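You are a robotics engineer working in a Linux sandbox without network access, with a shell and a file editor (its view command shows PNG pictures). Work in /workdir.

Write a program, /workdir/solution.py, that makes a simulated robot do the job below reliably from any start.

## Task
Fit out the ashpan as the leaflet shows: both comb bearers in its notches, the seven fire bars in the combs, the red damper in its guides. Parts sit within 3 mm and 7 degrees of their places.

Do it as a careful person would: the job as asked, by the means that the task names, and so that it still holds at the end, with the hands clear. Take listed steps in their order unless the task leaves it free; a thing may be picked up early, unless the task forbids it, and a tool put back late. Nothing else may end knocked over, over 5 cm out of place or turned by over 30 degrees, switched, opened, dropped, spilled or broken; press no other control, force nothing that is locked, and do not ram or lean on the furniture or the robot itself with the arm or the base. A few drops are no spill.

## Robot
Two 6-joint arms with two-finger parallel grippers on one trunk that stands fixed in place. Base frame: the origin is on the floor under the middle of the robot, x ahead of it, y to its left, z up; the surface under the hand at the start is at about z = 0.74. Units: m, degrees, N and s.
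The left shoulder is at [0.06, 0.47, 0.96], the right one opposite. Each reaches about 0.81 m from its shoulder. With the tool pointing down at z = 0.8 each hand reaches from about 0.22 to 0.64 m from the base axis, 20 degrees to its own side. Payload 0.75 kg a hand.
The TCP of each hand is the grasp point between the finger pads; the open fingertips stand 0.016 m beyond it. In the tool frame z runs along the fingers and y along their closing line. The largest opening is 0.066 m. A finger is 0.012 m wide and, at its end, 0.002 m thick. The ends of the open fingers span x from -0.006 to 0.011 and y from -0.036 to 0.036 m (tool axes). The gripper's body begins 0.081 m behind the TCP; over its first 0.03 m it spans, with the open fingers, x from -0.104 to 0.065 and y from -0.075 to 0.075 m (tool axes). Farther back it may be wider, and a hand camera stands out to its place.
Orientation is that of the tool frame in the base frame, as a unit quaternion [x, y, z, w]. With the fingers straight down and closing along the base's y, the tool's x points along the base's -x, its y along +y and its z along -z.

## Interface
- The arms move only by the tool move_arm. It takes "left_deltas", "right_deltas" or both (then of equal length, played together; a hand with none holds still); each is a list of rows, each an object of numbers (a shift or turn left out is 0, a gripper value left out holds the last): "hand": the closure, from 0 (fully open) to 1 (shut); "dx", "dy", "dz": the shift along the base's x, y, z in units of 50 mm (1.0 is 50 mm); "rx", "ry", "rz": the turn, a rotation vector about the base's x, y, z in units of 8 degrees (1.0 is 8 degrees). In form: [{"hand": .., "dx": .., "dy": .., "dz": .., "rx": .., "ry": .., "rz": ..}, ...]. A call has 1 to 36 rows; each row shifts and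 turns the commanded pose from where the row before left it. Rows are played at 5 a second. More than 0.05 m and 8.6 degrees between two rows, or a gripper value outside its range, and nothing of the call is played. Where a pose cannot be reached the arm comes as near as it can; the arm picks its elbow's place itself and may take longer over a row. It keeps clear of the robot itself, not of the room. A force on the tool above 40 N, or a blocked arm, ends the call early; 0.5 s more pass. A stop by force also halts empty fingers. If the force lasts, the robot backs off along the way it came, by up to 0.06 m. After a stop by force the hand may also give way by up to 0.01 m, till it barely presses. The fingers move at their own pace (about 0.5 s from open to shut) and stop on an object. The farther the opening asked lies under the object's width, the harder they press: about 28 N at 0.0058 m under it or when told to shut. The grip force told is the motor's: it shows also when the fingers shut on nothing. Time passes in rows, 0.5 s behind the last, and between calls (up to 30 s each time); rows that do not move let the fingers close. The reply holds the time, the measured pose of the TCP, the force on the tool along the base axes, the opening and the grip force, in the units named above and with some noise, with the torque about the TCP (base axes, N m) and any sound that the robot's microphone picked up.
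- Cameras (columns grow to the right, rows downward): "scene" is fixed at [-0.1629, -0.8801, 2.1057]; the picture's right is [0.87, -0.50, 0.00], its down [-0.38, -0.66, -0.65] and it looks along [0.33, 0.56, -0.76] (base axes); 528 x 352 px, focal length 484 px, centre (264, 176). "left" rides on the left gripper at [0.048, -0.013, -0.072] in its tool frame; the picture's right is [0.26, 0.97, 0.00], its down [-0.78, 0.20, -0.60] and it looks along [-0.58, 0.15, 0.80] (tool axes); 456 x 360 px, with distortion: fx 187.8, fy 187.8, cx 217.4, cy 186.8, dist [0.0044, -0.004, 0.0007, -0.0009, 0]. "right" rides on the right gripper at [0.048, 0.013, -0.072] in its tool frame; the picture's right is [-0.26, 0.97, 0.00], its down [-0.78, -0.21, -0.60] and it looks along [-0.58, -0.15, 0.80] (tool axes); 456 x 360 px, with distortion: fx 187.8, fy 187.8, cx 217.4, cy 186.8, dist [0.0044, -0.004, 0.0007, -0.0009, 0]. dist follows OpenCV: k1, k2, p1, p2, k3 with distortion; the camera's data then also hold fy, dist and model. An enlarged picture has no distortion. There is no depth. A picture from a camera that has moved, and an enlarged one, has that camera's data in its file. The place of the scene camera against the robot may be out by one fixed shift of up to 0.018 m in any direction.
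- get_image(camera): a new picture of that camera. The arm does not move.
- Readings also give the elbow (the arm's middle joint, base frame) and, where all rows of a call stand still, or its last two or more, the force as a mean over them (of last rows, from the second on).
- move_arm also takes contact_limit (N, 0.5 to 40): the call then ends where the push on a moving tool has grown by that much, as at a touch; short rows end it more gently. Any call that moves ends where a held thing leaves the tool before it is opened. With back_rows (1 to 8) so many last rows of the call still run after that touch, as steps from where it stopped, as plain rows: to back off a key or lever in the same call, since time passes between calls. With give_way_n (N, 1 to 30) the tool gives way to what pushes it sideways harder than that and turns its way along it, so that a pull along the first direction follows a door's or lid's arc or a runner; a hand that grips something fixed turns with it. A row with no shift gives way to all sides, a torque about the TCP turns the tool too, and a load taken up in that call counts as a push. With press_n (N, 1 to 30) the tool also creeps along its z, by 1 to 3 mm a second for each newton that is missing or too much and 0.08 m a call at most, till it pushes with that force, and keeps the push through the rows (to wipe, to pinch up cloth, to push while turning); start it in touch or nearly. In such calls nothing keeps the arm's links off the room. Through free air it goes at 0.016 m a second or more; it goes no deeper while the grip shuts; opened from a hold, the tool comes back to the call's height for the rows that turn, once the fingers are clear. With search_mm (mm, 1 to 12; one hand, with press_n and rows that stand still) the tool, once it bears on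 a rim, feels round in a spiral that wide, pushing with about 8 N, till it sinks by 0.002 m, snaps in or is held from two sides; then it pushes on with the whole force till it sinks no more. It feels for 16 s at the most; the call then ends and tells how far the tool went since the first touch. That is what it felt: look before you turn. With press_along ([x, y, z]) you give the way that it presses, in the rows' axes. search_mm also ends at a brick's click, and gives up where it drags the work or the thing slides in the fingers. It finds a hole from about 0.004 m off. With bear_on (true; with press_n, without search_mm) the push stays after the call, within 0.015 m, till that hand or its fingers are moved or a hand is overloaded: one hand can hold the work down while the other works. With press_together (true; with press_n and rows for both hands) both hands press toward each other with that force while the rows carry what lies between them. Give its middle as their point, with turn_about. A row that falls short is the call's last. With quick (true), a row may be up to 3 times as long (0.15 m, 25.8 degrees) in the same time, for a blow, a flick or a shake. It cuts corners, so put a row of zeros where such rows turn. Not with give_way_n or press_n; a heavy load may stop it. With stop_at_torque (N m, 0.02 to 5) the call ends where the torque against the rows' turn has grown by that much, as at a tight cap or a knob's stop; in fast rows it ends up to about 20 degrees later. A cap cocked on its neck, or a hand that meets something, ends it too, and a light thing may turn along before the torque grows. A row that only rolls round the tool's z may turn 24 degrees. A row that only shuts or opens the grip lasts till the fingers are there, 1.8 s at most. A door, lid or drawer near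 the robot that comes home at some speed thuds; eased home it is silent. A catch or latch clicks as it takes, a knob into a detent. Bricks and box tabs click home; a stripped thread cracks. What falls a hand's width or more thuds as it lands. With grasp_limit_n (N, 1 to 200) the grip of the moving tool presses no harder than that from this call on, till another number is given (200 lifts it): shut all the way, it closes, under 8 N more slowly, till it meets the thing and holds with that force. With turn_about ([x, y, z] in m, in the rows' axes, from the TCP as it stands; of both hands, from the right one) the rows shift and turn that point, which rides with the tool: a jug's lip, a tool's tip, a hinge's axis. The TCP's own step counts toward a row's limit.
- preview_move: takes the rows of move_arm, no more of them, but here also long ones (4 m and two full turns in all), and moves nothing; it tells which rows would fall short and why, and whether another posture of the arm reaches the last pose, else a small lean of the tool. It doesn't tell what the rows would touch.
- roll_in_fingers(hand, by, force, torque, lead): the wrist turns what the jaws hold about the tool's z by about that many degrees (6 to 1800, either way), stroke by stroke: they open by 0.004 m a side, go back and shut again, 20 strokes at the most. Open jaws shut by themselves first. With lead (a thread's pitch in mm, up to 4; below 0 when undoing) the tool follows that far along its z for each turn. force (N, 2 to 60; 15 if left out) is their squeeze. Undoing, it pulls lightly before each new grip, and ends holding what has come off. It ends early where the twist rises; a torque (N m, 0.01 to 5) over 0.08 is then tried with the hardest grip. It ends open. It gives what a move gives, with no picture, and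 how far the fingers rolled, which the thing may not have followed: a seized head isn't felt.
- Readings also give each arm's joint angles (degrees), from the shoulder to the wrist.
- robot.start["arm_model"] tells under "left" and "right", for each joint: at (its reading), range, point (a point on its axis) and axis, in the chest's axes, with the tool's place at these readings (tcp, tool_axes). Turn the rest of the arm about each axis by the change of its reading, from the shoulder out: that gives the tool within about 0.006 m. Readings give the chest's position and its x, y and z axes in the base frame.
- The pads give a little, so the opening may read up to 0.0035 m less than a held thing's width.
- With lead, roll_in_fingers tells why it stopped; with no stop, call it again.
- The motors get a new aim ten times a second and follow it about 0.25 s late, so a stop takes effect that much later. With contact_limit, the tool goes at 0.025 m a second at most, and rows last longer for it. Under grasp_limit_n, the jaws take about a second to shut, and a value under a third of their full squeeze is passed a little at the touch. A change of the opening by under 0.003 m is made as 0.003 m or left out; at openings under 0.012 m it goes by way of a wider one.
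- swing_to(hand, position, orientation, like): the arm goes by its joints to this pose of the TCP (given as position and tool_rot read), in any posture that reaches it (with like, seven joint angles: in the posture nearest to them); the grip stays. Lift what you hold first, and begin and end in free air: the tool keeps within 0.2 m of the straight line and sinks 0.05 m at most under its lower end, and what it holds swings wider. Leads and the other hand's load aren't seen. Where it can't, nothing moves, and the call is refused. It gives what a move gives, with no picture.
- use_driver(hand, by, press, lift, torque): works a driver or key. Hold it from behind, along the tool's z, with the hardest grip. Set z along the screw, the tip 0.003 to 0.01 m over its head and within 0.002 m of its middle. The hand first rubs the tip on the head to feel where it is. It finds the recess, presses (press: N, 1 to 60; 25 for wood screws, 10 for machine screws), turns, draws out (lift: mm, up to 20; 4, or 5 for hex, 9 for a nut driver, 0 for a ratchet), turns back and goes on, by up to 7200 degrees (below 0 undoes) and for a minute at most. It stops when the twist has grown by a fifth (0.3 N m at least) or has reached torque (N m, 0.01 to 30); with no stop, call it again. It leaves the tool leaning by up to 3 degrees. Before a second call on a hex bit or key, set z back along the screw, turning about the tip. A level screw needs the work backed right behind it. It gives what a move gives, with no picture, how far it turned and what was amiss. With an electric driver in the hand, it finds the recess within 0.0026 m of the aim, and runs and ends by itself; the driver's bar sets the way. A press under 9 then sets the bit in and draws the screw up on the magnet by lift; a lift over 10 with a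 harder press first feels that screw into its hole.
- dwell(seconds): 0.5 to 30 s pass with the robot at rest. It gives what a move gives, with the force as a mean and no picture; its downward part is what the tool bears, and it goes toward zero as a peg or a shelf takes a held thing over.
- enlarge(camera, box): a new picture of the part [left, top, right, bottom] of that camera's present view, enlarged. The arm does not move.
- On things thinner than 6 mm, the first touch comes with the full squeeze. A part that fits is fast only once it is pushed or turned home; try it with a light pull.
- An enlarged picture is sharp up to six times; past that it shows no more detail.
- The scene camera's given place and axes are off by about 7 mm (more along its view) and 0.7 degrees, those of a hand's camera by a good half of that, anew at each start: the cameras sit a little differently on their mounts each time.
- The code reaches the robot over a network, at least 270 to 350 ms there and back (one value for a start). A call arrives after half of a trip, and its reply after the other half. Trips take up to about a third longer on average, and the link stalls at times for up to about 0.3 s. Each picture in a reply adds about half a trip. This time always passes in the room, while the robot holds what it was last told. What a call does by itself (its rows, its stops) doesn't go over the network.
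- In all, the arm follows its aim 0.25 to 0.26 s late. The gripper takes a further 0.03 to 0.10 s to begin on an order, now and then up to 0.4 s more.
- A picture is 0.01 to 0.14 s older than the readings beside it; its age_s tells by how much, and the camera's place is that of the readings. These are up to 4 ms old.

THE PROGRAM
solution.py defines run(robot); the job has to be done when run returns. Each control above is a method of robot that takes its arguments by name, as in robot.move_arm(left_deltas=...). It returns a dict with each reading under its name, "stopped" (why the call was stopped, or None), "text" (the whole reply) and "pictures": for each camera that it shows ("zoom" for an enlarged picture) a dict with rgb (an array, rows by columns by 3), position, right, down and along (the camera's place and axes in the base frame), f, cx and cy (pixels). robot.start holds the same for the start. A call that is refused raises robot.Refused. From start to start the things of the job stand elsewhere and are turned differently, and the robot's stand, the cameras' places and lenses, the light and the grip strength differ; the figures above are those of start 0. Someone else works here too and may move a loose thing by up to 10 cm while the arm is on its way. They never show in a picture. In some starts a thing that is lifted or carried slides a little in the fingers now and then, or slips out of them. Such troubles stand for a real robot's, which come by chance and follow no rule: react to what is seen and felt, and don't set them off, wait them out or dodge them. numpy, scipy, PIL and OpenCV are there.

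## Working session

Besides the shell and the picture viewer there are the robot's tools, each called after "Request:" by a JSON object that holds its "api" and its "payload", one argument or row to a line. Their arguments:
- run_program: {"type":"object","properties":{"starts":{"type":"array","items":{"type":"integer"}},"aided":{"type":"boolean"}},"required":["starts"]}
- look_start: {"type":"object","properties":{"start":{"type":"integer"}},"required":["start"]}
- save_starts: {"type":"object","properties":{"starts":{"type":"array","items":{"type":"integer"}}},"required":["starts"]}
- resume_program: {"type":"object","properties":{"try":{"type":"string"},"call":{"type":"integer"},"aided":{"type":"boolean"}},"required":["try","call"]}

Start 0 reads:
time: 0.0
left_position: [0.3174, 0.1567, 1.0407]
left_tool_rot: [0.001, 1.0, 0.008, -0.007]
left_contact_force: [0.0, 0.1, 0.6]
left_torque: [0.03, 0.04, -0.01]
left_finger_gap: 0.066
left_grasp_force: 0.0
left_joint angles: [50.6, 9.8, 0.0, 81.2, 0.1, 90.2, 50.4]
left_elbow: [0.1301, 0.3851, 1.2451]
right_position: [0.3697, -0.1926, 0.9824]
right_tool_rot: [-0.002, 1.0, -0.007, -0.009]
right_contact_force: [0.0, 0.4, 0.1]
right_torque: [-0.02, 0.0, 0.04]
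right_finger_gap: 0.066
right_grasp_force: 0.1
right_joint angles: [41.8, 13.0, 0.0, 87.9, 0.1, 80.4, 41.6]
right_elbow: [0.1539, -0.386, 1.2389]
chest position: [0.0, 0.0002, 0.9599]
chest axes: [[1.0, 0.0, 0.0], [0.0, 1.0, 0.0], [0.0, 0.0, 1.0]]
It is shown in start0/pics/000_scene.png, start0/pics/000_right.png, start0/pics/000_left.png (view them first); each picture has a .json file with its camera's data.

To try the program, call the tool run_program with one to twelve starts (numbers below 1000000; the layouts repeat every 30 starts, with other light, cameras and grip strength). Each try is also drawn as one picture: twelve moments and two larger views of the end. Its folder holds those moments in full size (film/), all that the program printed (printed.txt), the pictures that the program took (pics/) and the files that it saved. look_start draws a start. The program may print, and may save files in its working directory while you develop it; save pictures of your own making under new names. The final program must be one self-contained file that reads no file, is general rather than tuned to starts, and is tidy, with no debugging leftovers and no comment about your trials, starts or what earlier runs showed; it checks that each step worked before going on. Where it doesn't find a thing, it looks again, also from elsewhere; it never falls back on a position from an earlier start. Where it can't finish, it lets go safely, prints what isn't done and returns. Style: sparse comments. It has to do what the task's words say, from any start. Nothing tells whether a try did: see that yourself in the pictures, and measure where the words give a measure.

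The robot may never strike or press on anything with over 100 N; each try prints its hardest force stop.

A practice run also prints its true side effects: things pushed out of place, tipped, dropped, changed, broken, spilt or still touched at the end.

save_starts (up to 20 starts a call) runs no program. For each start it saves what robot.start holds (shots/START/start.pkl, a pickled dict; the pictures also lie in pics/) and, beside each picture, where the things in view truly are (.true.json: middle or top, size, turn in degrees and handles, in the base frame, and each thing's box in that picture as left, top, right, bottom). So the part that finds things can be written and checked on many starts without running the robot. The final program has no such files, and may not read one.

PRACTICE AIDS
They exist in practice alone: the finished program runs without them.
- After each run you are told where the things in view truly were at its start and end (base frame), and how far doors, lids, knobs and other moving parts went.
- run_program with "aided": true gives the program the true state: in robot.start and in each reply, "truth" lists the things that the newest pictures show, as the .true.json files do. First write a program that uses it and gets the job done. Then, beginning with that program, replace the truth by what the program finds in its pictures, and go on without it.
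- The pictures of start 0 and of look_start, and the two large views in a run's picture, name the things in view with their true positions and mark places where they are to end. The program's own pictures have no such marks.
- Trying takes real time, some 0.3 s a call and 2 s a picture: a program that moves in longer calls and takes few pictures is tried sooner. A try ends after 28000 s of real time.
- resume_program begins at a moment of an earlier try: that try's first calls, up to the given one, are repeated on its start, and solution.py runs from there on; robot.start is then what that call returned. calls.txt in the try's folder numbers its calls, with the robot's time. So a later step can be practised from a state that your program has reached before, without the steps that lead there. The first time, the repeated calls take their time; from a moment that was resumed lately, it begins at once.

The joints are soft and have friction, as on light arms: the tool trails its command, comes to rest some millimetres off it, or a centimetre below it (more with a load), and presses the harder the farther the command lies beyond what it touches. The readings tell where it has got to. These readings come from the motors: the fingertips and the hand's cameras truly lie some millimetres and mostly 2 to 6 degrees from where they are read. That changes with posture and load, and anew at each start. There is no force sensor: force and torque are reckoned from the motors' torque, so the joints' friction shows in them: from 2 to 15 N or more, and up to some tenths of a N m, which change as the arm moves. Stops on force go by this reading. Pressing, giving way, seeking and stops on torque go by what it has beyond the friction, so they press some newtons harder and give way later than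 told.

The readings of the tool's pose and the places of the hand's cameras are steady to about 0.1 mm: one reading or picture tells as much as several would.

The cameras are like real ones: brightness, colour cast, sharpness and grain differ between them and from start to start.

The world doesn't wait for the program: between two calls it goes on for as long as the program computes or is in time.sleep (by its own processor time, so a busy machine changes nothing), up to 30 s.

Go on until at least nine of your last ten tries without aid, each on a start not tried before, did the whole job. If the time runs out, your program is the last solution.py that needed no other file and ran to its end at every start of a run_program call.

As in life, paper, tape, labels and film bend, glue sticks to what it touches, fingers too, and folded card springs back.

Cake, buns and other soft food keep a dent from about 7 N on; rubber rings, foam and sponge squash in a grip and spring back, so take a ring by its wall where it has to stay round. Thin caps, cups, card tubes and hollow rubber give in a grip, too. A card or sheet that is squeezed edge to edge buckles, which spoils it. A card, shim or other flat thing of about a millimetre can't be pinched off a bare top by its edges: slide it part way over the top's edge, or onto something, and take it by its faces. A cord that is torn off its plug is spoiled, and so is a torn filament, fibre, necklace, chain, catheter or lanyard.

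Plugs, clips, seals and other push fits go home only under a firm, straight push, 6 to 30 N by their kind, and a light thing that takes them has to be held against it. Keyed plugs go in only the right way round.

```bash
cd /workdir; ls -laR . | head -50; cat start0/pics/*.json; nproc; free -g; python3 -c "import numpy, scipy, cv2, PIL; print(numpy.__version__, scipy.__version__, cv2.__version__, PIL.__version__)"; python3 --version
```

```text
.:
total 16
drwxr-xr-x  4 agent agent 4096 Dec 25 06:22 .
drwxr-xr-x 22 root  root  4096 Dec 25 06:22 ..
drwxr-xr-x  2 agent agent 4096 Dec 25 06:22 pics
drwxr-xr-x  3 agent agent 4096 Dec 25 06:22 start0

./pics:
total 8
drwxr-xr-x 2 agent agent 4096 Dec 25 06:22 .
drwxr-xr-x 4 agent agent 4096 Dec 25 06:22 ..

./start0:
total 12
drwxr-xr-x 3 agent agent 4096 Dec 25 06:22 .
drwxr-xr-x 4 agent agent 4096 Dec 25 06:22 ..
drwxr-xr-x 2 agent agent 4096 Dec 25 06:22 pics

./start0/pics:
total 804
drwxr-xr-x 2 agent agent   4096 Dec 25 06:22 .
drwxr-xr-x 3 agent agent   4096 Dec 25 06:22 ..
-rw-r--r-- 1 agent agent    274 Jan  1  1970 000_left.json
-rw-r--r-- 1 agent agent 264585 Jan  1  1970 000_left.png
-rw-r--r-- 1 agent agent    276 Jan  1  1970 000_right.json
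-rw-r--r-- 1 agent agent 248075 Jan  1  1970 000_right.png
-rw-r--r-- 1 agent agent    196 Jan  1  1970 000_scene.json
-rw-r--r-- 1 agent agent 283889 Jan  1  1970 000_scene.png
{"position": [0.2699, 0.143, 1.1126], "right": [-0.2523, 0.9675, 0.0182], "down": [0.7843, 0.1934, 0.5894], "along": [0.5668, 0.1629, -0.8076], "f": 187.8, "cx": 217.4, "cy": 186.8, "fy": 187.8, "dist": [0.0044, -0.004, 0.0007, -0.0009, 0], "model": "radial", "age_s": 0.03}{"position": [0.3231, -0.1785, 1.0539], "right": [0.2541, 0.967, -0.0191], "down": [0.786, -0.195, 0.5868], "along": [0.5637, -0.1641, -0.8096], "f": 187.8, "cx": 217.4, "cy": 186.8, "fy": 187.8, "dist": [0.0044, -0.004, 0.0007, -0.0009, 0], "model": "radial", "age_s": 0.024}{"position": [-0.1629, -0.8801, 2.1057], "right": [0.8665, -0.4992, 0.0], "down": [-0.379, -0.6578, -0.651], "along": [0.325, 0.564, -0.7591], "f": 483.6, "cx": 264.0, "cy": 176.0, "age_s": 0.023}2
               total        used        free      shared  buff/cache   available
Mem:               3           0           3           0           0           3
Swap:              0           0           0
2.3.5 1.16.1 4.12.0 12.3.0
Python 3.13.15
```

View /workdir/start0/pics/000_scene.png

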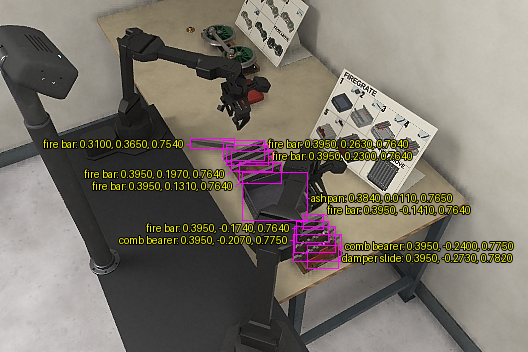

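View /workdir/start0/pics/000_right.png

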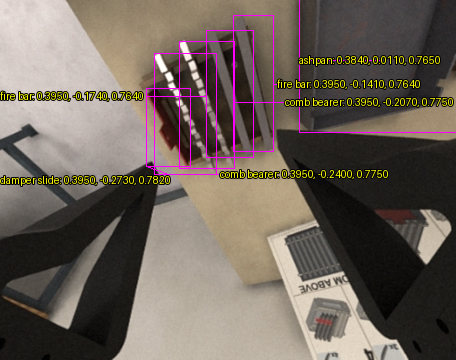

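View /workdir/start0/pics/000_left.png

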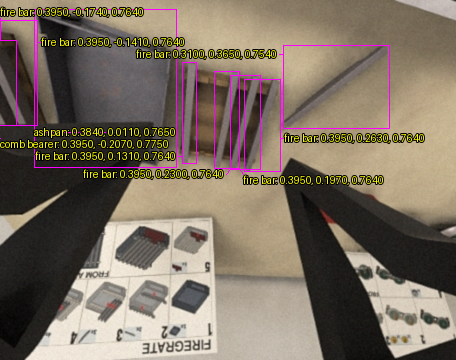

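Request:
{"api": "save_starts", "payload": {
  "starts": [0,1,2,3,4,5,6,7,8,9,10,11,12,13,14,15,16,17,18,19]
}}

```text
shots/0: start.pkl, pics/000_scene.true.json, pics/000_right.true.json, pics/000_left.true.json
shots/1: start.pkl, pics/000_scene.true.json, pics/000_right.true.json, pics/000_left.true.json
shots/2: start.pkl, pics/000_scene.true.json, pics/000_right.true.json, pics/000_left.true.json
shots/3: start.pkl, pics/000_scene.true.json, pics/000_right.true.json, pics/000_left.true.json
shots/4: start.pkl, pics/000_scene.true.json, pics/000_right.true.json, pics/000_left.true.json
shots/5: start.pkl, pics/000_scene.true.json, pics/000_right.true.json, pics/000_left.true.json
shots/6: start.pkl, pics/000_scene.true.json, pics/000_right.true.json, pics/000_left.true.json
shots/7: start.pkl, pics/000_scene.true.json, pics/000_right.true.json, pics/000_left.true.json
shots/8: start.pkl, pics/000_scene.true.json, pics/000_right.true.json, pics/000_left.true.json
shots/9: start.pkl, pics/000_scene.true.json, pics/000_right.true.json, pics/000_left.true.json
shots/10: start.pkl, pics/000_scene.true.json, pics/000_right.true.json, pics/000_left.true.json
shots/11: start.pkl, pics/000_scene.true.json, pics/000_right.true.json, pics/000_left.true.json
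shots/12: start.pkl, pics/000_scene.true.json, pics/000_right.true.json, pics/000_left.true.json
shots/13: start.pkl, pics/000_scene.true.json, pics/000_right.true.json, pics/000_left.true.json
shots/14: start.pkl, pics/000_scene.true.json, pics/000_right.true.json, pics/000_left.true.json
shots/15: start.pkl, pics/000_scene.true.json, pics/000_right.true.json, pics/000_left.true.json
shots/16: start.pkl, pics/000_scene.true.json, pics/000_right.true.json, pics/000_left.true.json
shots/17: start.pkl, pics/000_scene.true.json, pics/000_right.true.json, pics/000_left.true.json
shots/18: start.pkl, pics/000_scene.true.json, pics/000_right.true.json, pics/000_left.true.json
shots/19: start.pkl, pics/000_scene.true.json, pics/000_right.true.json, pics/000_left.true.json
```

Request:
{"api": "look_start", "payload": {
  "start": 1
}}

```text
time: 0.0
left_position: [0.3336, 0.1157, 1.0049]
left_tool_rot: [0.003, 1.0, 0.01, -0.007]
left_contact_force: [0.2, -0.9, 0.5]
left_torque: [-0.01, 0.01, 0.02]
left_finger_gap: 0.0659
left_grasp_force: 0.1
left_joint angles: [52.4, 18.9, 0.0, 75.0, 0.0, 87.6, 52.0]
left_elbow: [0.154, 0.3491, 1.225]
right_position: [0.3356, -0.1098, 1.0226]
right_tool_rot: [-0.003, 1.0, -0.01, -0.007]
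right_contact_force: [-0.5, -0.3, 0.0]
right_torque: [0.03, -0.02, -0.01]
right_finger_gap: 0.0659
right_grasp_force: 0.1
right_joint angles: [52.6, 19.9, 0.0, 70.0, 0.0, 91.5, 52.2]
right_elbow: [0.156, -0.344, 1.2221]
chest position: [-0.0001, -0.0001, 0.9602]
chest axes: [[1.0, 0.0004, 0.0], [-0.0004, 1.0, 0.0], [0.0, 0.0, 1.0]]
pictures: runs/002_start1/pics/000_scene.png, runs/002_start1/pics/000_right.png, runs/002_start1/pics/000_left.png
```

```bash
cd /workdir; ls shots/0 shots/0/pics runs/002_start1 runs/002_start1/pics; cat shots/0/pics/000_scene.true.json; echo; python3 -c "
import pickle
s=pickle.load(open('shots/0/start.pkl','rb'))
for k,v in s.items():
    if k=='pictures':
        for c,p in v.items(): print(c,{a:(b if a!='rgb' else b.shape) for a,b in p.items()})
    else: print(k,repr(v))
"
```

```text
runs/002_start1:
pics

runs/002_start1/pics:
000_left.json
000_left.png
000_right.json
000_right.png
000_scene.json
000_scene.png

shots/0:
pics
start.pkl

shots/0/pics:
000_left.json
000_left.png
000_left.true.json
000_right.json
000_right.png
000_right.true.json
000_scene.json
000_scene.png
000_scene.true.json
{"time_s": 0.0, "things": [{"name": "ashpan", "centre": [0.384, 0.011, 0.765], "size": [0.162, 0.189, 0.05], "yaw": -97.0, "tilt": 0, "foot_top_z": [0.74, 0.79], "box": [242, 172, 307, 220]}, {"name": "comb bearer", "centre": [0.395, -0.207, 0.775], "size": [0.176, 0.008, 0.025], "yaw": 0.0, "tilt": 0, "foot_top_z": [0.762, 0.787], "box": [294, 226, 335, 252]}, {"name": "comb bearer", "centre": [0.395, -0.24, 0.775], "size": [0.176, 0.008, 0.025], "yaw": 0.0, "tilt": 0, "foot_top_z": [0.762, 0.787], "box": [293, 234, 341, 261]}, {"name": "fire bar", "centre": [0.395, 0.263, 0.764], "size": [0.17, 0.012, 0.028], "yaw": 0.0, "tilt": 0, "foot_top_z":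 [0.75, 0.778], "box": [223, 140, 264, 160]}, {"name": "fire bar", "centre": [0.395, 0.23, 0.764], "size": [0.17, 0.012, 0.028], "yaw": 0.0, "tilt": 0, "foot_top_z": [0.75, 0.778], "box": [226, 145, 268, 165]}, {"name": "fire bar", "centre": [0.395, 0.197, 0.764], "size": [0.17, 0.012, 0.028], "yaw": 0.0, "tilt": 0, "foot_top_z": [0.75, 0.778], "box": [231, 151, 272, 171]}, {"name": "fire bar", "centre": [0.31, 0.365, 0.754], "size": [0.17, 0.012, 0.028], "yaw": 143.0, "tilt": 2, "foot_top_z": [0.737, 0.771], "box": [190, 138, 234, 148]}, {"name": "fire bar", "centre": [0.395, 0.131, 0.764], "size": [0.17, 0.012, 0.028], "yaw": 0.0, "tilt": 0, "foot_top_z": [0.75, 0.778], "box": [239, 162, 281, 183]}, {"name": "fire bar", "centre": [0.395, -0.141, 0.764], "size": [0.17, 0.012, 0.028], "yaw": 0.0, "tilt": 0, "foot_top_z": [0.75, 0.778], "box": [303, 214, 323, 229]}, {"name": "fire bar", "centre": [0.395, -0.174, 0.764], "size": [0.17, 0.012, 0.028], "yaw": 0.0, "tilt": 0, "foot_top_z": [0.75, 0.778], "box": [296, 221, 328, 242]}, {"name": "damper slide", "centre": [0.395, -0.273, 0.782], "size": [0.114, 0.003, 0.068], "yaw": 0.0, "tilt": 0, "foot_top_z": [0.748, 0.816], "box": [307, 245, 338, 268]}]}
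stopped None
text 'time: 0.0\nleft_position: [0.3174, 0.1567, 1.0407]\nleft_tool_rot: [0.001, 1.0, 0.008, -0.007]\nleft_contact_force: [0.0, 0.1, 0.6]\nleft_torque: [0.03, 0.04, -0.01]\nleft_finger_gap: 0.066\nleft_grasp_force: 0.0\nleft_joint angles: [50.6, 9.8, 0.0, 81.2, 0.1, 90.2, 50.4]\nleft_elbow: [0.1301, 0.3851, 1.2451]\nright_position: [0.3697, -0.1926, 0.9824]\nright_tool_rot: [-0.002, 1.0, -0.007, -0.009]\nright_contact_force: [0.0, 0.4, 0.1]\nright_torque: [-0.02, 0.0, 0.04]\nright_finger_gap: 0.066\nright_grasp_force: 0.1\nright_joint angles: [41.8, 13.0, 0.0, 87.9, 0.1, 80.4, 41.6]\nright_elbow: [0.1539, -0.386, 1.2389]\nchest position: [0.0, 0.0002, 0.9599]\nchest axes: [[1.0, 0.0, 0.0], [0.0, 1.0, 0.0], [0.0, 0.0, 1.0]]'
time 0.0
left_position [0.3174, 0.1567, 1.0407]
left_tool_rot [0.001, 1.0, 0.008, -0.007]
left_contact_force [0.0, 0.1, 0.6]
left_torque [0.03, 0.04, -0.01]
left_finger_gap 0.066
left_grasp_force 0.0
left_joint angles [50.6, 9.8, 0.0, 81.2, 0.1, 90.2, 50.4]
left_elbow [0.1301, 0.3851, 1.2451]
right_position [0.3697, -0.1926, 0.9824]
right_tool_rot [-0.002, 1.0, -0.007, -0.009]
right_contact_force [0.0, 0.4, 0.1]
right_torque [-0.02, 0.0, 0.04]
right_finger_gap 0.066
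right_grasp_force 0.1
right_joint angles [41.8, 13.0, 0.0, 87.9, 0.1, 80.4, 41.6]
right_elbow [0.1539, -0.386, 1.2389]
chest position [0.0, 0.0002, 0.9599]
chest axes [[1.0, 0.0, 0.0], [0.0, 1.0, 0.0], [0.0, 0.0, 1.0]]
scene {'position': array([-0.1629, -0.8801,  2.1057]), 'right': array([ 0.8665, -0.4992,  0.    ]), 'down': array([-0.379 , -0.6578, -0.651 ]), 'along': array([ 0.325 ,  0.564 , -0.7591]), 'f': 483.6, 'cx': 264.0, 'cy': 176.0, 'age_s': 0.023, 'rgb': (352, 528, 3)}
right {'position': array([ 0.3231, -0.1785,  1.0539]), 'right': array([ 0.2541,  0.967 , -0.0191]), 'down': array([ 0.786 , -0.195 ,  0.5868]), 'along': array([ 0.5637, -0.1641, -0.8096]), 'f': 187.8, 'cx': 217.4, 'cy': 186.8, 'fy': 187.8, 'dist': array([ 0.0044, -0.004 ,  0.0007, -0.0009,  0.    ]), 'model': 'radial', 'age_s': 0.024, 'rgb': (360, 456, 3)}
left {'position': array([0.2699, 0.143 , 1.1126]), 'right': array([-0.2523,  0.9675,  0.0182]), 'down': array([0.7843, 0.1934, 0.5894]), 'along': array([ 0.5668,  0.1629, -0.8076]), 'f': 187.8, 'cx': 217.4, 'cy': 186.8, 'fy': 187.8, 'dist': array([ 0.0044, -0.004 ,  0.0007, -0.0009,  0.    ]), 'model': 'radial', 'age_s': 0.03, 'rgb': (360, 456, 3)}
arm_model {'left': {'at': [50.56, 9.8, 0.0, 81.19, 0.08, 90.24, 50.37], 'range': [[-175.0, 175.0], [-104.0, 70.0], [0.0, 0.0], [2.0, 178.0], [-175.0, 175.0], [-105.0, 126.0], [-175.0, 175.0]], 'point': [[0.06, 0.47, -0.048], [0.06, 0.47, 0.0], [0.06, 0.47, 0.0], [0.1297, 0.3853, 0.2855], [0.2567, 0.2308, 0.2821], [0.3202, 0.1536, 0.2804], [0.3187, 0.1552, 0.1756]], 'axis': [[0.0, 0.0, -1.0], [0.7723, 0.6352, 0.0], [0.0, 0.0, 0.0], [0.7723, 0.6352, 0.0], [-0.6352, 0.7722, 0.0171], [0.7723, 0.6353, -0.0014], [0.0146, -0.0157, 0.9998]], 'slides': [False, False, False, False, False, False, False], 'tcp':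 [0.3174, 0.1567, 0.0807], 'tool_axes': [[-0.9999, 0.0025, 0.0139], [0.0027, 0.9999, 0.0156], [-0.0139, 0.0157, -0.9998]]}, 'right': {'at': [41.82, 13.03, 0.0, 87.86, 0.06, 80.43, 41.59], 'range': [[-175.0, 175.0], [-104.0, 70.0], [0.0, 0.0], [2.0, 178.0], [-175.0, 175.0], [-105.0, 126.0], [-175.0, 175.0]], 'point': [[0.06, -0.47, -0.0481], [0.06, -0.47, 0.0], [0.06, -0.47, 0.0], [0.1537, -0.3862, 0.2788], [0.3, -0.2552, 0.241], [0.3732, -0.1898, 0.2221], [0.3713, -0.1913, 0.1174]], 'axis': [[0.0, 0.0, 1.0], [-0.6668, 0.7452, 0.0], [0.0, 0.0, 0.0], [-0.6668, 0.7452, 0.0], [0.7318, 0.6548, -0.189], [-0.6667, 0.7454, 0.001], [-0.0179, -0.0147, -0.9997]], 'slides': [False, False, False, False, False, False, False], 'tcp': [0.3697, -0.1927, 0.0224], 'tool_axes': [[-0.9998, -0.0029, 0.0171], [-0.0031, 0.9999, -0.0147], [-0.0171, -0.0147, -0.9997]]}}
```

View /workdir/runs/002_start1/pics/000_scene.png

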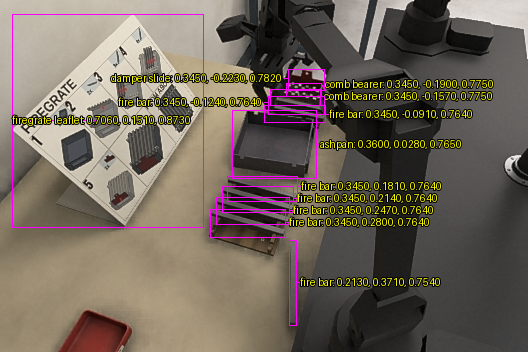

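Request:
{"api": "save_starts", "payload": {
  "starts": [20,21,22,23,24,25,26,27,28,29]
}}

```text
shots/20: start.pkl, pics/000_scene.true.json, pics/000_right.true.json, pics/000_left.true.json
shots/21: start.pkl, pics/000_scene.true.json, pics/000_right.true.json, pics/000_left.true.json
shots/22: start.pkl, pics/000_scene.true.json, pics/000_right.true.json, pics/000_left.true.json
shots/23: start.pkl, pics/000_scene.true.json, pics/000_right.true.json, pics/000_left.true.json
shots/24: start.pkl, pics/000_scene.true.json, pics/000_right.true.json, pics/000_left.true.json
shots/25: start.pkl, pics/000_scene.true.json, pics/000_right.true.json, pics/000_left.true.json
shots/26: start.pkl, pics/000_scene.true.json, pics/000_right.true.json, pics/000_left.true.json
shots/27: start.pkl, pics/000_scene.true.json, pics/000_right.true.json, pics/000_left.true.json
shots/28: start.pkl, pics/000_scene.true.json, pics/000_right.true.json, pics/000_left.true.json
shots/29: start.pkl, pics/000_scene.true.json, pics/000_right.true.json, pics/000_left.true.json
```

```bash
cd /workdir; cat > tools_layouts.py <<'E'
import json,pickle,numpy as np
for s in range(30):
    things={}
    for c in ['scene','left','right']:
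        for t in json.load(open(f'shots/{s}/pics/000_{c}.true.json'))['things']:
            things[(t['name'],tuple(t['centre']))]=t
    st=pickle.load(open(f'shots/{s}/start.pkl','rb'))
    p=st['pictures']['scene']
    print('==',s,'cam',p['position'],p['f'],p['rgb'].shape,'L',st['left_position'],'R',st['right_position'], st['pictures']['left']['f'])
    for k,t in sorted(things.items(),key=lambda kv:-kv[0][1][1]):
        print('   ',t['name'],t['centre'],t['size'],t['yaw'],t['tilt'],t['foot_top_z'],{a:b for a,b in t.items() if a not in('name','centre','size','yaw','tilt','foot_top_z','box')} or '')
E
python3 tools_layouts.py | head -230
```

```text
== 0 cam [-0.1629 -0.8801  2.1057] 483.6 (352, 528, 3) L [0.3174, 0.1567, 1.0407] R [0.3697, -0.1926, 0.9824] 187.8
    fire bar [0.31, 0.365, 0.754] [0.17, 0.012, 0.028] 143.0 2 [0.737, 0.771] 
    fire bar [0.395, 0.263, 0.764] [0.17, 0.012, 0.028] 0.0 0 [0.75, 0.778] 
    fire bar [0.395, 0.23, 0.764] [0.17, 0.012, 0.028] 0.0 0 [0.75, 0.778] 
    fire bar [0.395, 0.197, 0.764] [0.17, 0.012, 0.028] 0.0 0 [0.75, 0.778] 
    fire bar [0.395, 0.131, 0.764] [0.17, 0.012, 0.028] 0.0 0 [0.75, 0.778] 
    ashpan [0.384, 0.011, 0.765] [0.162, 0.189, 0.05] -97.0 0 [0.74, 0.79] 
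    fire bar [0.395, -0.141, 0.764] [0.17, 0.012, 0.028] 0.0 0 [0.75, 0.778] 
    fire bar [0.395, -0.174, 0.764] [0.17, 0.012, 0.028] 0.0 0 [0.75, 0.778] 
    comb bearer [0.395, -0.207, 0.775] [0.176, 0.008, 0.025] 0.0 0 [0.762, 0.787] 
    comb bearer [0.395, -0.24, 0.775] [0.176, 0.008, 0.025] 0.0 0 [0.762, 0.787] 
    damper slide [0.395, -0.273, 0.782] [0.114, 0.003, 0.068] 0.0 0 [0.748, 0.816] 
== 1 cam [0.1685 0.6855 1.5095] 387.2 (352, 528, 3) L [0.3336, 0.1157, 1.0049] R [0.3356, -0.1098, 1.0226] 187.8
    fire bar [0.213, 0.371, 0.754] [0.17, 0.012, 0.028] -74.0 2 [0.737, 0.771] 
    fire bar [0.345, 0.28, 0.764] [0.17, 0.012, 0.028] 0.0 0 [0.75, 0.778] 
    fire bar [0.345, 0.247, 0.764] [0.17, 0.012, 0.028] 0.0 0 [0.75, 0.778] 
    fire bar [0.345, 0.214, 0.764] [0.17, 0.012, 0.028] 0.0 0 [0.75, 0.778] 
    fire bar [0.345, 0.181, 0.764] [0.17, 0.012, 0.028] 0.0 0 [0.75, 0.778] 
    firegrate leaflet [0.706, 0.151, 0.873] [0.42, 0.193, 0.265] -91.0 0 [0.74, 1.005] 
    ashpan [0.36, 0.028, 0.765] [0.162, 0.189, 0.05] -83.0 0 [0.74, 0.79] 
    fire bar [0.345, -0.091, 0.764] [0.17, 0.012, 0.028] 0.0 0 [0.75, 0.778] 
    fire bar [0.345, -0.124, 0.764] [0.17, 0.012, 0.028] 0.0 0 [0.75, 0.778] 
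    comb bearer [0.345, -0.157, 0.775] [0.176, 0.008, 0.025] 0.0 0 [0.762, 0.787] 
    comb bearer [0.345, -0.19, 0.775] [0.176, 0.008, 0.025] 0.0 0 [0.762, 0.787] 
    damper slide [0.345, -0.223, 0.782] [0.114, 0.003, 0.068] 0.0 0 [0.748, 0.816] 
== 2 cam [0.314  0.7713 1.3566] 364.6 (352, 528, 3) L [0.2797, 0.0749, 1.0514] R [0.3259, -0.1358, 1.0379] 187.8
    fire bar [0.431, 0.372, 0.754] [0.17, 0.012, 0.028] -44.0 2 [0.737, 0.771] 
    fire bar [0.495, 0.23, 0.764] [0.17, 0.012, 0.028] 0.0 0 [0.75, 0.778] 
    fire bar [0.495, 0.197, 0.764] [0.17, 0.012, 0.028] 0.0 0 [0.75, 0.778] 
    fire bar [0.495, 0.164, 0.764] [0.17, 0.012, 0.028] 0.0 0 [0.75, 0.778] 
    fire bar [0.495, 0.131, 0.764] [0.17, 0.012, 0.028] 0.0 0 [0.75, 0.778] 
    ashpan [0.486, 0.003, 0.765] [0.162, 0.189, 0.05] -84.0 0 [0.74, 0.79] 
    fire bar [0.495, -0.141, 0.764] [0.17, 0.012, 0.028] 0.0 0 [0.75, 0.778] 
    fire bar [0.495, -0.174, 0.764] [0.17, 0.012, 0.028] 0.0 0 [0.75, 0.778] 
    comb bearer [0.495, -0.207, 0.775] [0.176, 0.008, 0.025] 0.0 0 [0.762, 0.787] 
    comb bearer [0.495, -0.24, 0.775] [0.176, 0.008, 0.025] 0.0 0 [0.762, 0.787] 
    damper slide [0.495, -0.273, 0.782] [0.114, 0.003, 0.068] 0.0 0 [0.748, 0.816] 
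== 3 cam [ 0.0146 -0.3159  1.4593] 450.3 (352, 528, 3) L [0.3108, 0.1695, 1.0486] R [0.377, -0.1784, 0.9919] 187.8
    fire bar [0.501, 0.434, 0.754] [0.17, 0.012, 0.028] -43.0 2 [0.737, 0.771] 
    fire bar [0.445, 0.28, 0.764] [0.17, 0.012, 0.028] 0.0 0 [0.75, 0.778] 
    fire bar [0.445, 0.247, 0.764] [0.17, 0.012, 0.028] 0.0 0 [0.75, 0.778] 
    fire bar [0.445, 0.214, 0.764] [0.17, 0.012, 0.028] 0.0 0 [0.75, 0.778] 
    fire bar [0.445, 0.181, 0.764] [0.17, 0.012, 0.028] 0.0 0 [0.75, 0.778] 
    ashpan [0.474, 0.045, 0.765] [0.162, 0.189, 0.05] -172.0 0 [0.74, 0.79] 
    fire bar [0.445, -0.091, 0.764] [0.17, 0.012, 0.028] 0.0 0 [0.75, 0.778] 
    fire bar [0.445, -0.124, 0.764] [0.17, 0.012, 0.028] 0.0 0 [0.75, 0.778] 
    comb bearer [0.445, -0.157, 0.775] [0.176, 0.008, 0.025] 0.0 0 [0.762, 0.787] 
    comb bearer [0.445, -0.19, 0.775] [0.176, 0.008, 0.025] 0.0 0 [0.762, 0.787] 
    damper slide [0.445, -0.223, 0.782] [0.114, 0.003, 0.068] 0.0 0 [0.748, 0.816] 
== 4 cam [ 0.4074 -0.6929  1.438 ] 391.9 (352, 528, 3) L [0.2757, 0.0873, 1.0564] R [0.3107, -0.1695, 1.0511] 187.8
    fire bar [0.369, 0.304, 0.754] [0.17, 0.012, 0.028] 33.0 2 [0.737, 0.771] 
    fire bar [0.445, 0.213, 0.764] [0.17, 0.012, 0.028] 0.0 0 [0.75, 0.778] 
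    fire bar [0.445, 0.18, 0.764] [0.17, 0.012, 0.028] 0.0 0 [0.75, 0.778] 
    fire bar [0.445, 0.147, 0.764] [0.17, 0.012, 0.028] 0.0 0 [0.75, 0.778] 
    fire bar [0.445, 0.081, 0.764] [0.17, 0.012, 0.028] 0.0 0 [0.75, 0.778] 
    ashpan [0.451, -0.061, 0.765] [0.162, 0.189, 0.05] 5.0 0 [0.74, 0.79] 
    fire bar [0.445, -0.191, 0.764] [0.17, 0.012, 0.028] 0.0 0 [0.75, 0.778] 
    fire bar [0.445, -0.224, 0.764] [0.17, 0.012, 0.028] 0.0 0 [0.75, 0.778] 
    comb bearer [0.445, -0.257, 0.775] [0.176, 0.008, 0.025] 0.0 0 [0.762, 0.787] 
    comb bearer [0.445, -0.29, 0.775] [0.176, 0.008, 0.025] 0.0 0 [0.762, 0.787] 
    damper slide [0.445, -0.323, 0.782] [0.114, 0.003, 0.068] 0.0 0 [0.748, 0.816] 
== 5 cam [0.0183 0.8971 2.1777] 483.6 (352, 528, 3) L [0.3324, 0.1213, 1.0502] R [0.3234, -0.1408, 1.0375] 187.8
    fire bar [0.351, 0.318, 0.754] [0.17, 0.012, 0.028] 42.0 2 [0.737, 0.771] 
    fire bar [0.345, 0.23, 0.764] [0.17, 0.012, 0.028] 0.0 0 [0.75, 0.778] 
    fire bar [0.345, 0.197, 0.764] [0.17, 0.012, 0.028] 0.0 0 [0.75, 0.778] 
    fire bar [0.345, 0.164, 0.764] [0.17, 0.012, 0.028] 0.0 0 [0.75, 0.778] 
    fire bar [0.345, 0.131, 0.764] [0.17, 0.012, 0.028] 0.0 0 [0.75, 0.778] 
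    firegrate leaflet [0.699, 0.006, 0.873] [0.42, 0.193, 0.265] -103.0 0 [0.74, 1.005] 
    ashpan [0.345, 0.003, 0.765] [0.162, 0.189, 0.05] -7.0 0 [0.74, 0.79] 
    fire bar [0.345, -0.141, 0.764] [0.17, 0.012, 0.028] 0.0 0 [0.75, 0.778] 
    fire bar [0.345, -0.174, 0.764] [0.17, 0.012, 0.028] 0.0 0 [0.75, 0.778] 
    comb bearer [0.345, -0.207, 0.775] [0.176, 0.008, 0.025] 0.0 0 [0.762, 0.787] 
    comb bearer [0.345, -0.24, 0.775] [0.176, 0.008, 0.025] 0.0 0 [0.762, 0.787] 
    damper slide [0.345, -0.273, 0.782] [0.114, 0.003, 0.068] 0.0 0 [0.748, 0.816] 
== 6 cam [-0.321   0.7549  1.686 ] 483.6 (352, 528, 3) L [0.3886, 0.1509, 0.9562] R [0.328, -0.131, 1.0468] 187.8
    fire bar [0.448, 0.435, 0.754] [0.17, 0.012, 0.028] 123.0 2 [0.737, 0.771] 
    fire bar [0.395, 0.28, 0.764] [0.17, 0.012, 0.028] 0.0 0 [0.75, 0.778] 
    fire bar [0.395, 0.247, 0.764] [0.17, 0.012, 0.028] 0.0 0 [0.75, 0.778] 
    fire bar [0.395, 0.214, 0.764] [0.17, 0.012, 0.028] 0.0 0 [0.75, 0.778] 
    fire bar [0.395, 0.181, 0.764] [0.17, 0.012, 0.028] 0.0 0 [0.75, 0.778] 
    ashpan [0.433, 0.047, 0.765] [0.162, 0.189, 0.05] -101.0 0 [0.74, 0.79] 
    firegrate leaflet [0.798, 0.028, 0.873] [0.42, 0.193, 0.265] -86.0 0 [0.74, 1.005] 
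    fire bar [0.395, -0.091, 0.764] [0.17, 0.012, 0.028] 0.0 0 [0.75, 0.778] 
    fire bar [0.395, -0.124, 0.764] [0.17, 0.012, 0.028] 0.0 0 [0.75, 0.778] 
    comb bearer [0.395, -0.157, 0.775] [0.176, 0.008, 0.025] 0.0 0 [0.762, 0.787] 
    comb bearer [0.395, -0.19, 0.775] [0.176, 0.008, 0.025] 0.0 0 [0.762, 0.787] 
    damper slide [0.395, -0.223, 0.782] [0.114, 0.003, 0.068] 0.0 0 [0.748, 0.816] 
== 7 cam [ 0.2152 -0.59    1.3785] 483.6 (352, 528, 3) L [0.275, 0.091, 1.0813] R [0.3152, -0.1608, 1.0725] 187.8
    fire bar [0.368, 0.368, 0.754] [0.17, 0.012, 0.028] 30.0 2 [0.737, 0.771] 
    fire bar [0.391, 0.298, 0.754] [0.17, 0.012, 0.028] 179.0 2 [0.737, 0.771] 
    fire bar [0.395, 0.197, 0.764] [0.17, 0.012, 0.028] 0.0 0 [0.75, 0.778] 
    fire bar [0.395, 0.164, 0.764] [0.17, 0.012, 0.028] 0.0 0 [0.75, 0.778] 
    fire bar [0.395, 0.131, 0.764] [0.17, 0.012, 0.028] 0.0 0 [0.75, 0.778] 
    ashpan [0.38, -0.011, 0.765] [0.162, 0.189, 0.05] -171.0 0 [0.74, 0.79] 
    fire bar [0.395, -0.141, 0.764] [0.17, 0.012, 0.028] 0.0 0 [0.75, 0.778] 
    fire bar [0.395, -0.174, 0.764] [0.17, 0.012, 0.028] 0.0 0 [0.75, 0.778] 
    comb bearer [0.395, -0.207, 0.775] [0.176, 0.008, 0.025] 0.0 0 [0.762, 0.787] 
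    comb bearer [0.395, -0.24, 0.775] [0.176, 0.008, 0.025] 0.0 0 [0.762, 0.787] 
    damper slide [0.395, -0.273, 0.782] [0.114, 0.003, 0.068] 0.0 0 [0.748, 0.816] 
== 8 cam [0.4093 0.7268 1.4393] 397.4 (352, 528, 3) L [0.2655, 0.1174, 1.0661] R [0.3324, -0.1191, 1.0364] 187.8
    fire bar [0.639, 0.36, 0.754] [0.17, 0.012, 0.028] 20.0 2 [0.737, 0.771] 
    fire bar [0.445, 0.313, 0.764] [0.17, 0.012, 0.028] 0.0 0 [0.75, 0.778] 
    fire bar [0.445, 0.247, 0.764] [0.17, 0.012, 0.028] 0.0 0 [0.75, 0.778] 
    fire bar [0.445, 0.214, 0.764] [0.17, 0.012, 0.028] 0.0 0 [0.75, 0.778] 
    fire bar [0.445, 0.181, 0.764] [0.17, 0.012, 0.028] 0.0 0 [0.75, 0.778] 
    ashpan [0.556, 0.036, 0.765] [0.162, 0.189, 0.05] 68.0 0 [0.74, 0.79] 
    fire bar [0.326, 0.031, 0.754] [0.17, 0.012, 0.028] -87.0 2 [0.737, 0.771] 
    fire bar [0.445, -0.124, 0.764] [0.17, 0.012, 0.028] 0.0 0 [0.75, 0.778] 
    comb bearer [0.445, -0.19, 0.775] [0.176, 0.008, 0.025] 0.0 0 [0.762, 0.787] 
    damper slide [0.445, -0.223, 0.782] [0.114, 0.003, 0.068] 0.0 0 [0.748, 0.816] 
    comb bearer [0.516, -0.25, 0.752] [0.176, 0.008, 0.025] -5.0 0 [0.74, 0.765] 
== 9 cam [0.0439 0.7787 1.8365] 483.6 (352, 528, 3) L [0.3885, 0.1512, 0.9558] R [0.2672, -0.1112, 1.0752] 187.8
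    fire bar [0.439, 0.411, 0.754] [0.17, 0.012, 0.028] -21.0 2 [0.737, 0.771] 
    fire bar [0.395, 0.28, 0.764] [0.17, 0.012, 0.028] 0.0 0 [0.75, 0.778] 
    fire bar [0.395, 0.247, 0.764] [0.17, 0.012, 0.028] 0.0 0 [0.75, 0.778] 
    fire bar [0.395, 0.214, 0.764] [0.17, 0.012, 0.028] 0.0 0 [0.75, 0.778] 
    fire bar [0.395, 0.181, 0.764] [0.17, 0.012, 0.028] 0.0 0 [0.75, 0.778] 
    firegrate leaflet [0.817, 0.08, 0.873] [0.42, 0.193, 0.265] -82.0 0 [0.74, 1.005] 
    ashpan [0.43, 0.041, 0.765] [0.162, 0.189, 0.05] -102.0 0 [0.74, 0.79] 
    fire bar [0.395, -0.091, 0.764] [0.17, 0.012, 0.028] 0.0 0 [0.75, 0.778] 
    fire bar [0.395, -0.124, 0.764] [0.17, 0.012, 0.028] 0.0 0 [0.75, 0.778] 
    comb bearer [0.395, -0.19, 0.775] [0.176, 0.008, 0.025] 0.0 0 [0.762, 0.787] 
    damper slide [0.395, -0.223, 0.782] [0.114, 0.003, 0.068] 0.0 0 [0.748, 0.816] 
    comb bearer [0.422, -0.255, 0.752] [0.176, 0.008, 0.025] -8.0 0 [0.74, 0.765] 
== 10 cam [-0.0108 -0.9364  2.099 ] 483.6 (352, 528, 3) L [0.3211, 0.1482, 1.002] R [0.2619, -0.1234, 1.0784] 187.8
    fire bar [0.345, 0.313, 0.764] [0.17, 0.012, 0.028] 0.0 0 [0.75, 0.778] 
    fire bar [0.345, 0.28, 0.764] [0.17, 0.012, 0.028] 0.0 0 [0.75, 0.778] 
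    fire bar [0.345, 0.247, 0.764] [0.17, 0.012, 0.028] 0.0 0 [0.75, 0.778] 
    fire bar [0.345, 0.214, 0.764] [0.17, 0.012, 0.028] 0.0 0 [0.75, 0.778] 
    fire bar [0.345, 0.181, 0.764] [0.17, 0.012, 0.028] 0.0 0 [0.75, 0.778] 
    firegrate leaflet [0.663, 0.144, 0.873] [0.42, 0.193, 0.265] -73.0 0 [0.74, 1.005] 
    ashpan [0.309, 0.053, 0.765] [0.162, 0.189, 0.05] 5.0 0 [0.74, 0.79] 
    fire bar [0.345, -0.091, 0.764] [0.17, 0.012, 0.028] 0.0 0 [0.75, 0.778] 
    fire bar [0.345, -0.124, 0.764] [0.17, 0.012, 0.028] 0.0 0 [0.75, 0.778] 
    comb bearer [0.345, -0.157, 0.775] [0.176, 0.008, 0.025] 0.0 0 [0.762, 0.787] 
    comb bearer [0.345, -0.19, 0.775] [0.176, 0.008, 0.025] 0.0 0 [0.762, 0.787] 
    damper slide [0.345, -0.223, 0.782] [0.114, 0.003, 0.068] 0.0 0 [0.748, 0.816] 
== 11 cam [0.0706 0.4806 1.5448] 354.2 (352, 528, 3) L [0.3795, 0.1743, 0.9793] R [0.319, -0.1508, 1.046] 187.8
    fire bar [0.385, 0.406, 0.754] [0.17, 0.012, 0.028] 5.0 2 [0.737, 0.771] 
    fire bar [0.445, 0.313, 0.764] [0.17, 0.012, 0.028] 0.0 0 [0.75, 0.778] 
    fire bar [0.445, 0.28, 0.764] [0.17, 0.012, 0.028] 0.0 0 [0.75, 0.778] 
    fire bar [0.445, 0.214, 0.764] [0.17, 0.012, 0.028] 0.0 0 [0.75, 0.778] 
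    fire bar [0.445, 0.181, 0.764] [0.17, 0.012, 0.028] 0.0 0 [0.75, 0.778] 
    ashpan [0.501, 0.043, 0.765] [0.162, 0.189, 0.05] -79.0 0 [0.74, 0.79] 
    fire bar [0.445, -0.091, 0.764] [0.17, 0.012, 0.028] 0.0 0 [0.75, 0.778] 
    fire bar [0.445, -0.124, 0.764] [0.17, 0.012, 0.028] 0.0 0 [0.75, 0.778] 
    comb bearer [0.445, -0.19, 0.775] [0.176, 0.008, 0.025] 0.0 0 [0.762, 0.787] 
    damper slide [0.445, -0.223, 0.782] [0.114, 0.003, 0.068] 0.0 0 [0.748, 0.816] 
    comb bearer [0.525, -0.252, 0.752] [0.176, 0.008, 0.025] 175.0 0 [0.74, 0.765] 
== 12 cam [-0.0592 -0.169   1.5567] 483.6 (352, 528, 3) L [0.33, 0.1254, 1.0002] R [0.376, -0.1813, 0.9994] 187.8
    fire bar [0.445, 0.338, 0.754] [0.17, 0.012, 0.028] 113.0 2 [0.737, 0.771] 
    fire bar [0.395, 0.23, 0.764] [0.17, 0.012, 0.028] 0.0 0 [0.75, 0.778] 
    fire bar [0.395, 0.197, 0.764] [0.17, 0.012, 0.028] 0.0 0 [0.75, 0.778] 
    fire bar [0.395, 0.164, 0.764] [0.17, 0.012, 0.028] 0.0 0 [0.75, 0.778] 
    fire bar [0.395, 0.131, 0.764] [0.17, 0.012, 0.028] 0.0 0 [0.75, 0.778] 
    ashpan [0.358, -0.007, 0.765] [0.162, 0.189, 0.05] -80.0 0 [0.74, 0.79] 
    firegrate leaflet [0.702, -0.022, 0.873] [0.42, 0.193, 0.265] -107.0 0 [0.74, 1.005] 
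    fire bar [0.395, -0.141, 0.764] [0.17, 0.012, 0.028] 0.0 0 [0.75, 0.778] 
    fire bar [0.395, -0.174, 0.764] [0.17, 0.012, 0.028] 0.0 0 [0.75, 0.778] 
    comb bearer [0.395, -0.207, 0.775] [0.176, 0.008, 0.025] 0.0 0 [0.762, 0.787] 
    comb bearer [0.395, -0.24, 0.775] [0.176, 0.008, 0.025] 0.0 0 [0.762, 0.787] 
    damper slide [0.395, -0.273, 0.782] [0.114, 0.003, 0.068] 0.0 0 [0.748, 0.816] 
== 13 cam [ 0.0415 -0.3275  1.5561] 407.4 (352, 528, 3) L [0.2773, 0.0822, 1.0634] R [0.428, -0.2276, 0.9805] 187.8
    fire bar [0.461, 0.365, 0.754] [0.17, 0.012, 0.028] -35.0 2 [0.737, 0.771] 
    fire bar [0.395, 0.23, 0.764] [0.17, 0.012, 0.028] 0.0 0 [0.75, 0.778] 
    fire bar [0.395, 0.197, 0.764] [0.17, 0.012, 0.028] 0.0 0 [0.75, 0.778] 
    fire bar [0.395, 0.164, 0.764] [0.17, 0.012, 0.028] 0.0 0 [0.75, 0.778] 
    fire bar [0.395, 0.131, 0.764] [0.17, 0.012, 0.028] 0.0 0 [0.75, 0.778] 
    ashpan [0.489, -0.005, 0.765] [0.162, 0.189, 0.05] 21.0 0 [0.74, 0.79] 
    fire bar [0.395, -0.141, 0.764] [0.17, 0.012, 0.028] 0.0 0 [0.75, 0.778] 
    fire bar [0.395, -0.174, 0.764] [0.17, 0.012, 0.028] 0.0 0 [0.75, 0.778] 
    comb bearer [0.395, -0.207, 0.775] [0.176, 0.008, 0.025] 0.0 0 [0.762, 0.787] 
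    comb bearer [0.395, -0.24, 0.775] [0.176, 0.008, 0.025] 0.0 0 [0.762, 0.787] 
    damper slide [0.395, -0.273, 0.782] [0.114, 0.003, 0.068] 0.0 0 [0.748, 0.816] 
== 14 cam [-0.2298  0.8825  1.5382] 483.6 (352, 528, 3) L [0.3321, 0.1189, 0.9798] R [0.3685, -0.1965, 1.0216] 187.8
    fire bar [0.536, 0.365, 0.754] [0.17, 0.012, 0.028] -32.0 2 [0.737, 0.771] 
    fire bar [0.395, 0.263, 0.764] [0.17, 0.012, 0.028] 0.0 0 [0.75, 0.778] 
    fire bar [0.395, 0.197, 0.764] [0.17, 0.012, 0.028] 0.0 0 [0.75, 0.778] 
    fire bar [0.395, 0.164, 0.764] [0.17, 0.012, 0.028] 0.0 0 [0.75, 0.778] 
    fire bar [0.395, 0.131, 0.764] [0.17, 0.012, 0.028] 0.0 0 [0.75, 0.778] 
    firegrate leaflet [0.731, 0.095, 0.873] [0.42, 0.193, 0.265] -91.0 0 [0.74, 1.005] 
    ashpan [0.458, 0.009, 0.765] [0.162, 0.189, 0.05] 102.0 0 [0.74, 0.79] 
    fire bar [0.395, -0.141, 0.764] [0.17, 0.012, 0.028] 0.0 0 [0.75, 0.778] 
    fire bar [0.395, -0.174, 0.764] [0.17, 0.012, 0.028] 0.0 0 [0.75, 0.778] 
    comb bearer [0.395, -0.207, 0.775] [0.176, 0.008, 0.025] 0.0 0 [0.762, 0.787] 
    damper slide [0.395, -0.273, 0.782] [0.114, 0.003, 0.068] 0.0 0 [0.748, 0.816] 
    comb bearer [0.403, -0.309, 0.752] [0.176, 0.008, 0.025] 177.0 0 [0.74, 0.765] 
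== 15 cam [ 9.000e-04 -2.732e-01  1.581e+00] 400.4 (352, 528, 3) L [0.313, 0.1651, 1.0496] R [0.3297, -0.1249, 0.9881] 187.8
    fire bar [0.455, 0.437, 0.754] [0.17, 0.012, 0.028] 20.0 2 [0.737, 0.771] 
    fire bar [0.345, 0.363, 0.764] [0.17, 0.012, 0.028] 0.0 0 [0.75, 0.778] 
    fire bar [0.345, 0.297, 0.764] [0.17, 0.012, 0.028] 0.0 0 [0.75, 0.778] 
    fire bar [0.345, 0.264, 0.764] [0.17, 0.012, 0.028] 0.0 0 [0.75, 0.778] 
    fire bar [0.345, 0.231, 0.764] [0.17, 0.012, 0.028] 0.0 0 [0.75, 0.778] 
    ashpan [0.449, 0.082, 0.765] [0.162, 0.189, 0.05] -116.0 0 [0.74, 0.79] 
    fire bar [0.345, -0.074, 0.764] [0.17, 0.012, 0.028] 0.0 0 [0.75, 0.778] 
    comb bearer [0.345, -0.107, 0.775] [0.176, 0.008, 0.025] 0.0 0 [0.762, 0.787] 
    comb bearer [0.345, -0.14, 0.775] [0.176, 0.008, 0.025] 0.0 0 [0.762, 0.787] 
    damper slide [0.345, -0.173, 0.782] [0.114, 0.003, 0.068] 0.0 0 [0.748, 0.816] 
    fire bar [0.385, -0.208, 0.754] [0.17, 0.012, 0.028] 2.0 2 [0.737, 0.771] 
== 16 cam [ 0.3026 -0.6459  1.4699] 483.6 (352, 528, 3) L [0.2769, 0.0854, 1.0702] R [0.3222, -0.1441, 1.0537] 187.8
    fire bar [0.476, 0.381, 0.754] [0.17, 0.012, 0.028] 48.0 2 [0.737, 0.771] 
    fire bar [0.395, 0.263, 0.764] [0.17, 0.012, 0.028] 0.0 0 [0.75, 0.778] 
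    fire bar [0.395, 0.23, 0.764] [0.17, 0.012, 0.028] 0.0 0 [0.75, 0.778] 
    fire bar [0.395, 0.197, 0.764] [0.17, 0.012, 0.028] 0.0 0 [0.75, 0.778] 
    fire bar [0.395, 0.164, 0.764] [0.17, 0.012, 0.028] 0.0 0 [0.75, 0.778] 
    ashpan [0.385, -0.002, 0.765] [0.162, 0.189, 0.05] -6.0 0 [0.74, 0.79] 
    fire bar [0.395, -0.141, 0.764] [0.17, 0.012, 0.028] 0.0 0 [0.75, 0.778] 
    comb bearer [0.395, -0.207, 0.775] [0.176, 0.008, 0.025] 0.0 0 [0.762, 0.787] 
    comb bearer [0.395, -0.24, 0.775] [0.176, 0.008, 0.025] 0.0 0 [0.762, 0.787] 
    damper slide [0.395, -0.273, 0.782] [0.114, 0.003, 0.068] 0.0 0 [0.748, 0.816] 
    fire bar [0.434, -0.307, 0.754] [0.17, 0.012, 0.028] 175.0 2 [0.737, 0.771] 
== 17 cam [-0.0699  0.5573  1.8348] 483.6 (352, 528, 3) L [0.3369, 0.1069, 0.9909] R [0.3179, -0.1545, 1.028] 187.8
    fire bar [0.621, 0.288, 0.754] [0.17, 0.012, 0.028] -136.0 2 [0.737, 0.771] 
    fire bar [0.445, 0.23, 0.764] [0.17, 0.012, 0.028] 0.0 0 [0.75, 0.778] 
    fire bar [0.445, 0.197, 0.764] [0.17, 0.012, 0.028] 0.0 0 [0.75, 0.778] 
    fire bar [0.445, 0.164, 0.764] [0.17, 0.012, 0.028] 0.0 0 [0.75, 0.778] 
    fire bar [0.445, 0.131, 0.764] [0.17, 0.012, 0.028] 0.0 0 [0.75, 0.778] 
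    ashpan [0.477, 0.013, 0.765] [0.162, 0.189, 0.05] -83.0 0 [0.74, 0.79] 
    comb bearer [0.471, -0.109, 0.752] [0.176, 0.008, 0.025] -2.0 0 [0.74, 0.765] 
    fire bar [0.445, -0.141, 0.764] [0.17, 0.012, 0.028] 0.0 0 [0.75, 0.778] 
    fire bar [0.445, -0.174, 0.764] [0.17, 0.012, 0.028] 0.0 0 [0.75, 0.778] 
    comb bearer [0.445, -0.24, 0.775] [0.176, 0.008, 0.025] 0.0 0 [0.762, 0.787] 
    damper slide [0.445, -0.273, 0.782] [0.114, 0.003, 0.068] 0.0 0 [0.748, 0.816] 
== 18 cam [ 0.4632 -0.5388  1.5981] 458.7 (352, 528, 3) L [0.328, 0.1329, 1.0182] R [0.3772, -0.1778, 0.9968] 187.8
    fire bar [0.377, 0.294, 0.744] [0.17, 0.012, 0.028] 179.0 83 [0.736, 0.752] 
    fire bar [0.445, 0.23, 0.764] [0.17, 0.012, 0.028] 0.0 0 [0.75, 0.778] 
    fire bar [0.445, 0.197, 0.764] [0.17, 0.012, 0.028] 0.0 0 [0.75, 0.778] 
    fire bar [0.445, 0.164, 0.764] [0.17, 0.012, 0.028] 0.0 0 [0.75, 0.778] 
    fire bar [0.445, 0.131, 0.764] [0.17, 0.012, 0.028] 0.0 0 [0.75, 0.778] 
    ashpan [0.576, -0.008, 0.765] [0.162, 0.189, 0.05] 5.0 0 [0.74, 0.79] 
```

```bash
cd /workdir; mkdir -p v; python3 -c "
import pickle,numpy as np,cv2
for g in range(5):
    ims=[]
    for s in range(g*6,g*6+6):
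        st=pickle.load(open(f'shots/{s}/start.pkl','rb'))
        im=st['pictures']['scene']['rgb'][:,:,::-1].copy()
        cv2.putText(im,str(s),(5,20),0,0.7,(0,255,255),2)
        ims.append(im)
    cv2.imwrite(f'v/scenes{g}.png',np.vstack([np.hstack(ims[:3]),np.hstack(ims[3:])]))
"
```

```text
(no output)
```

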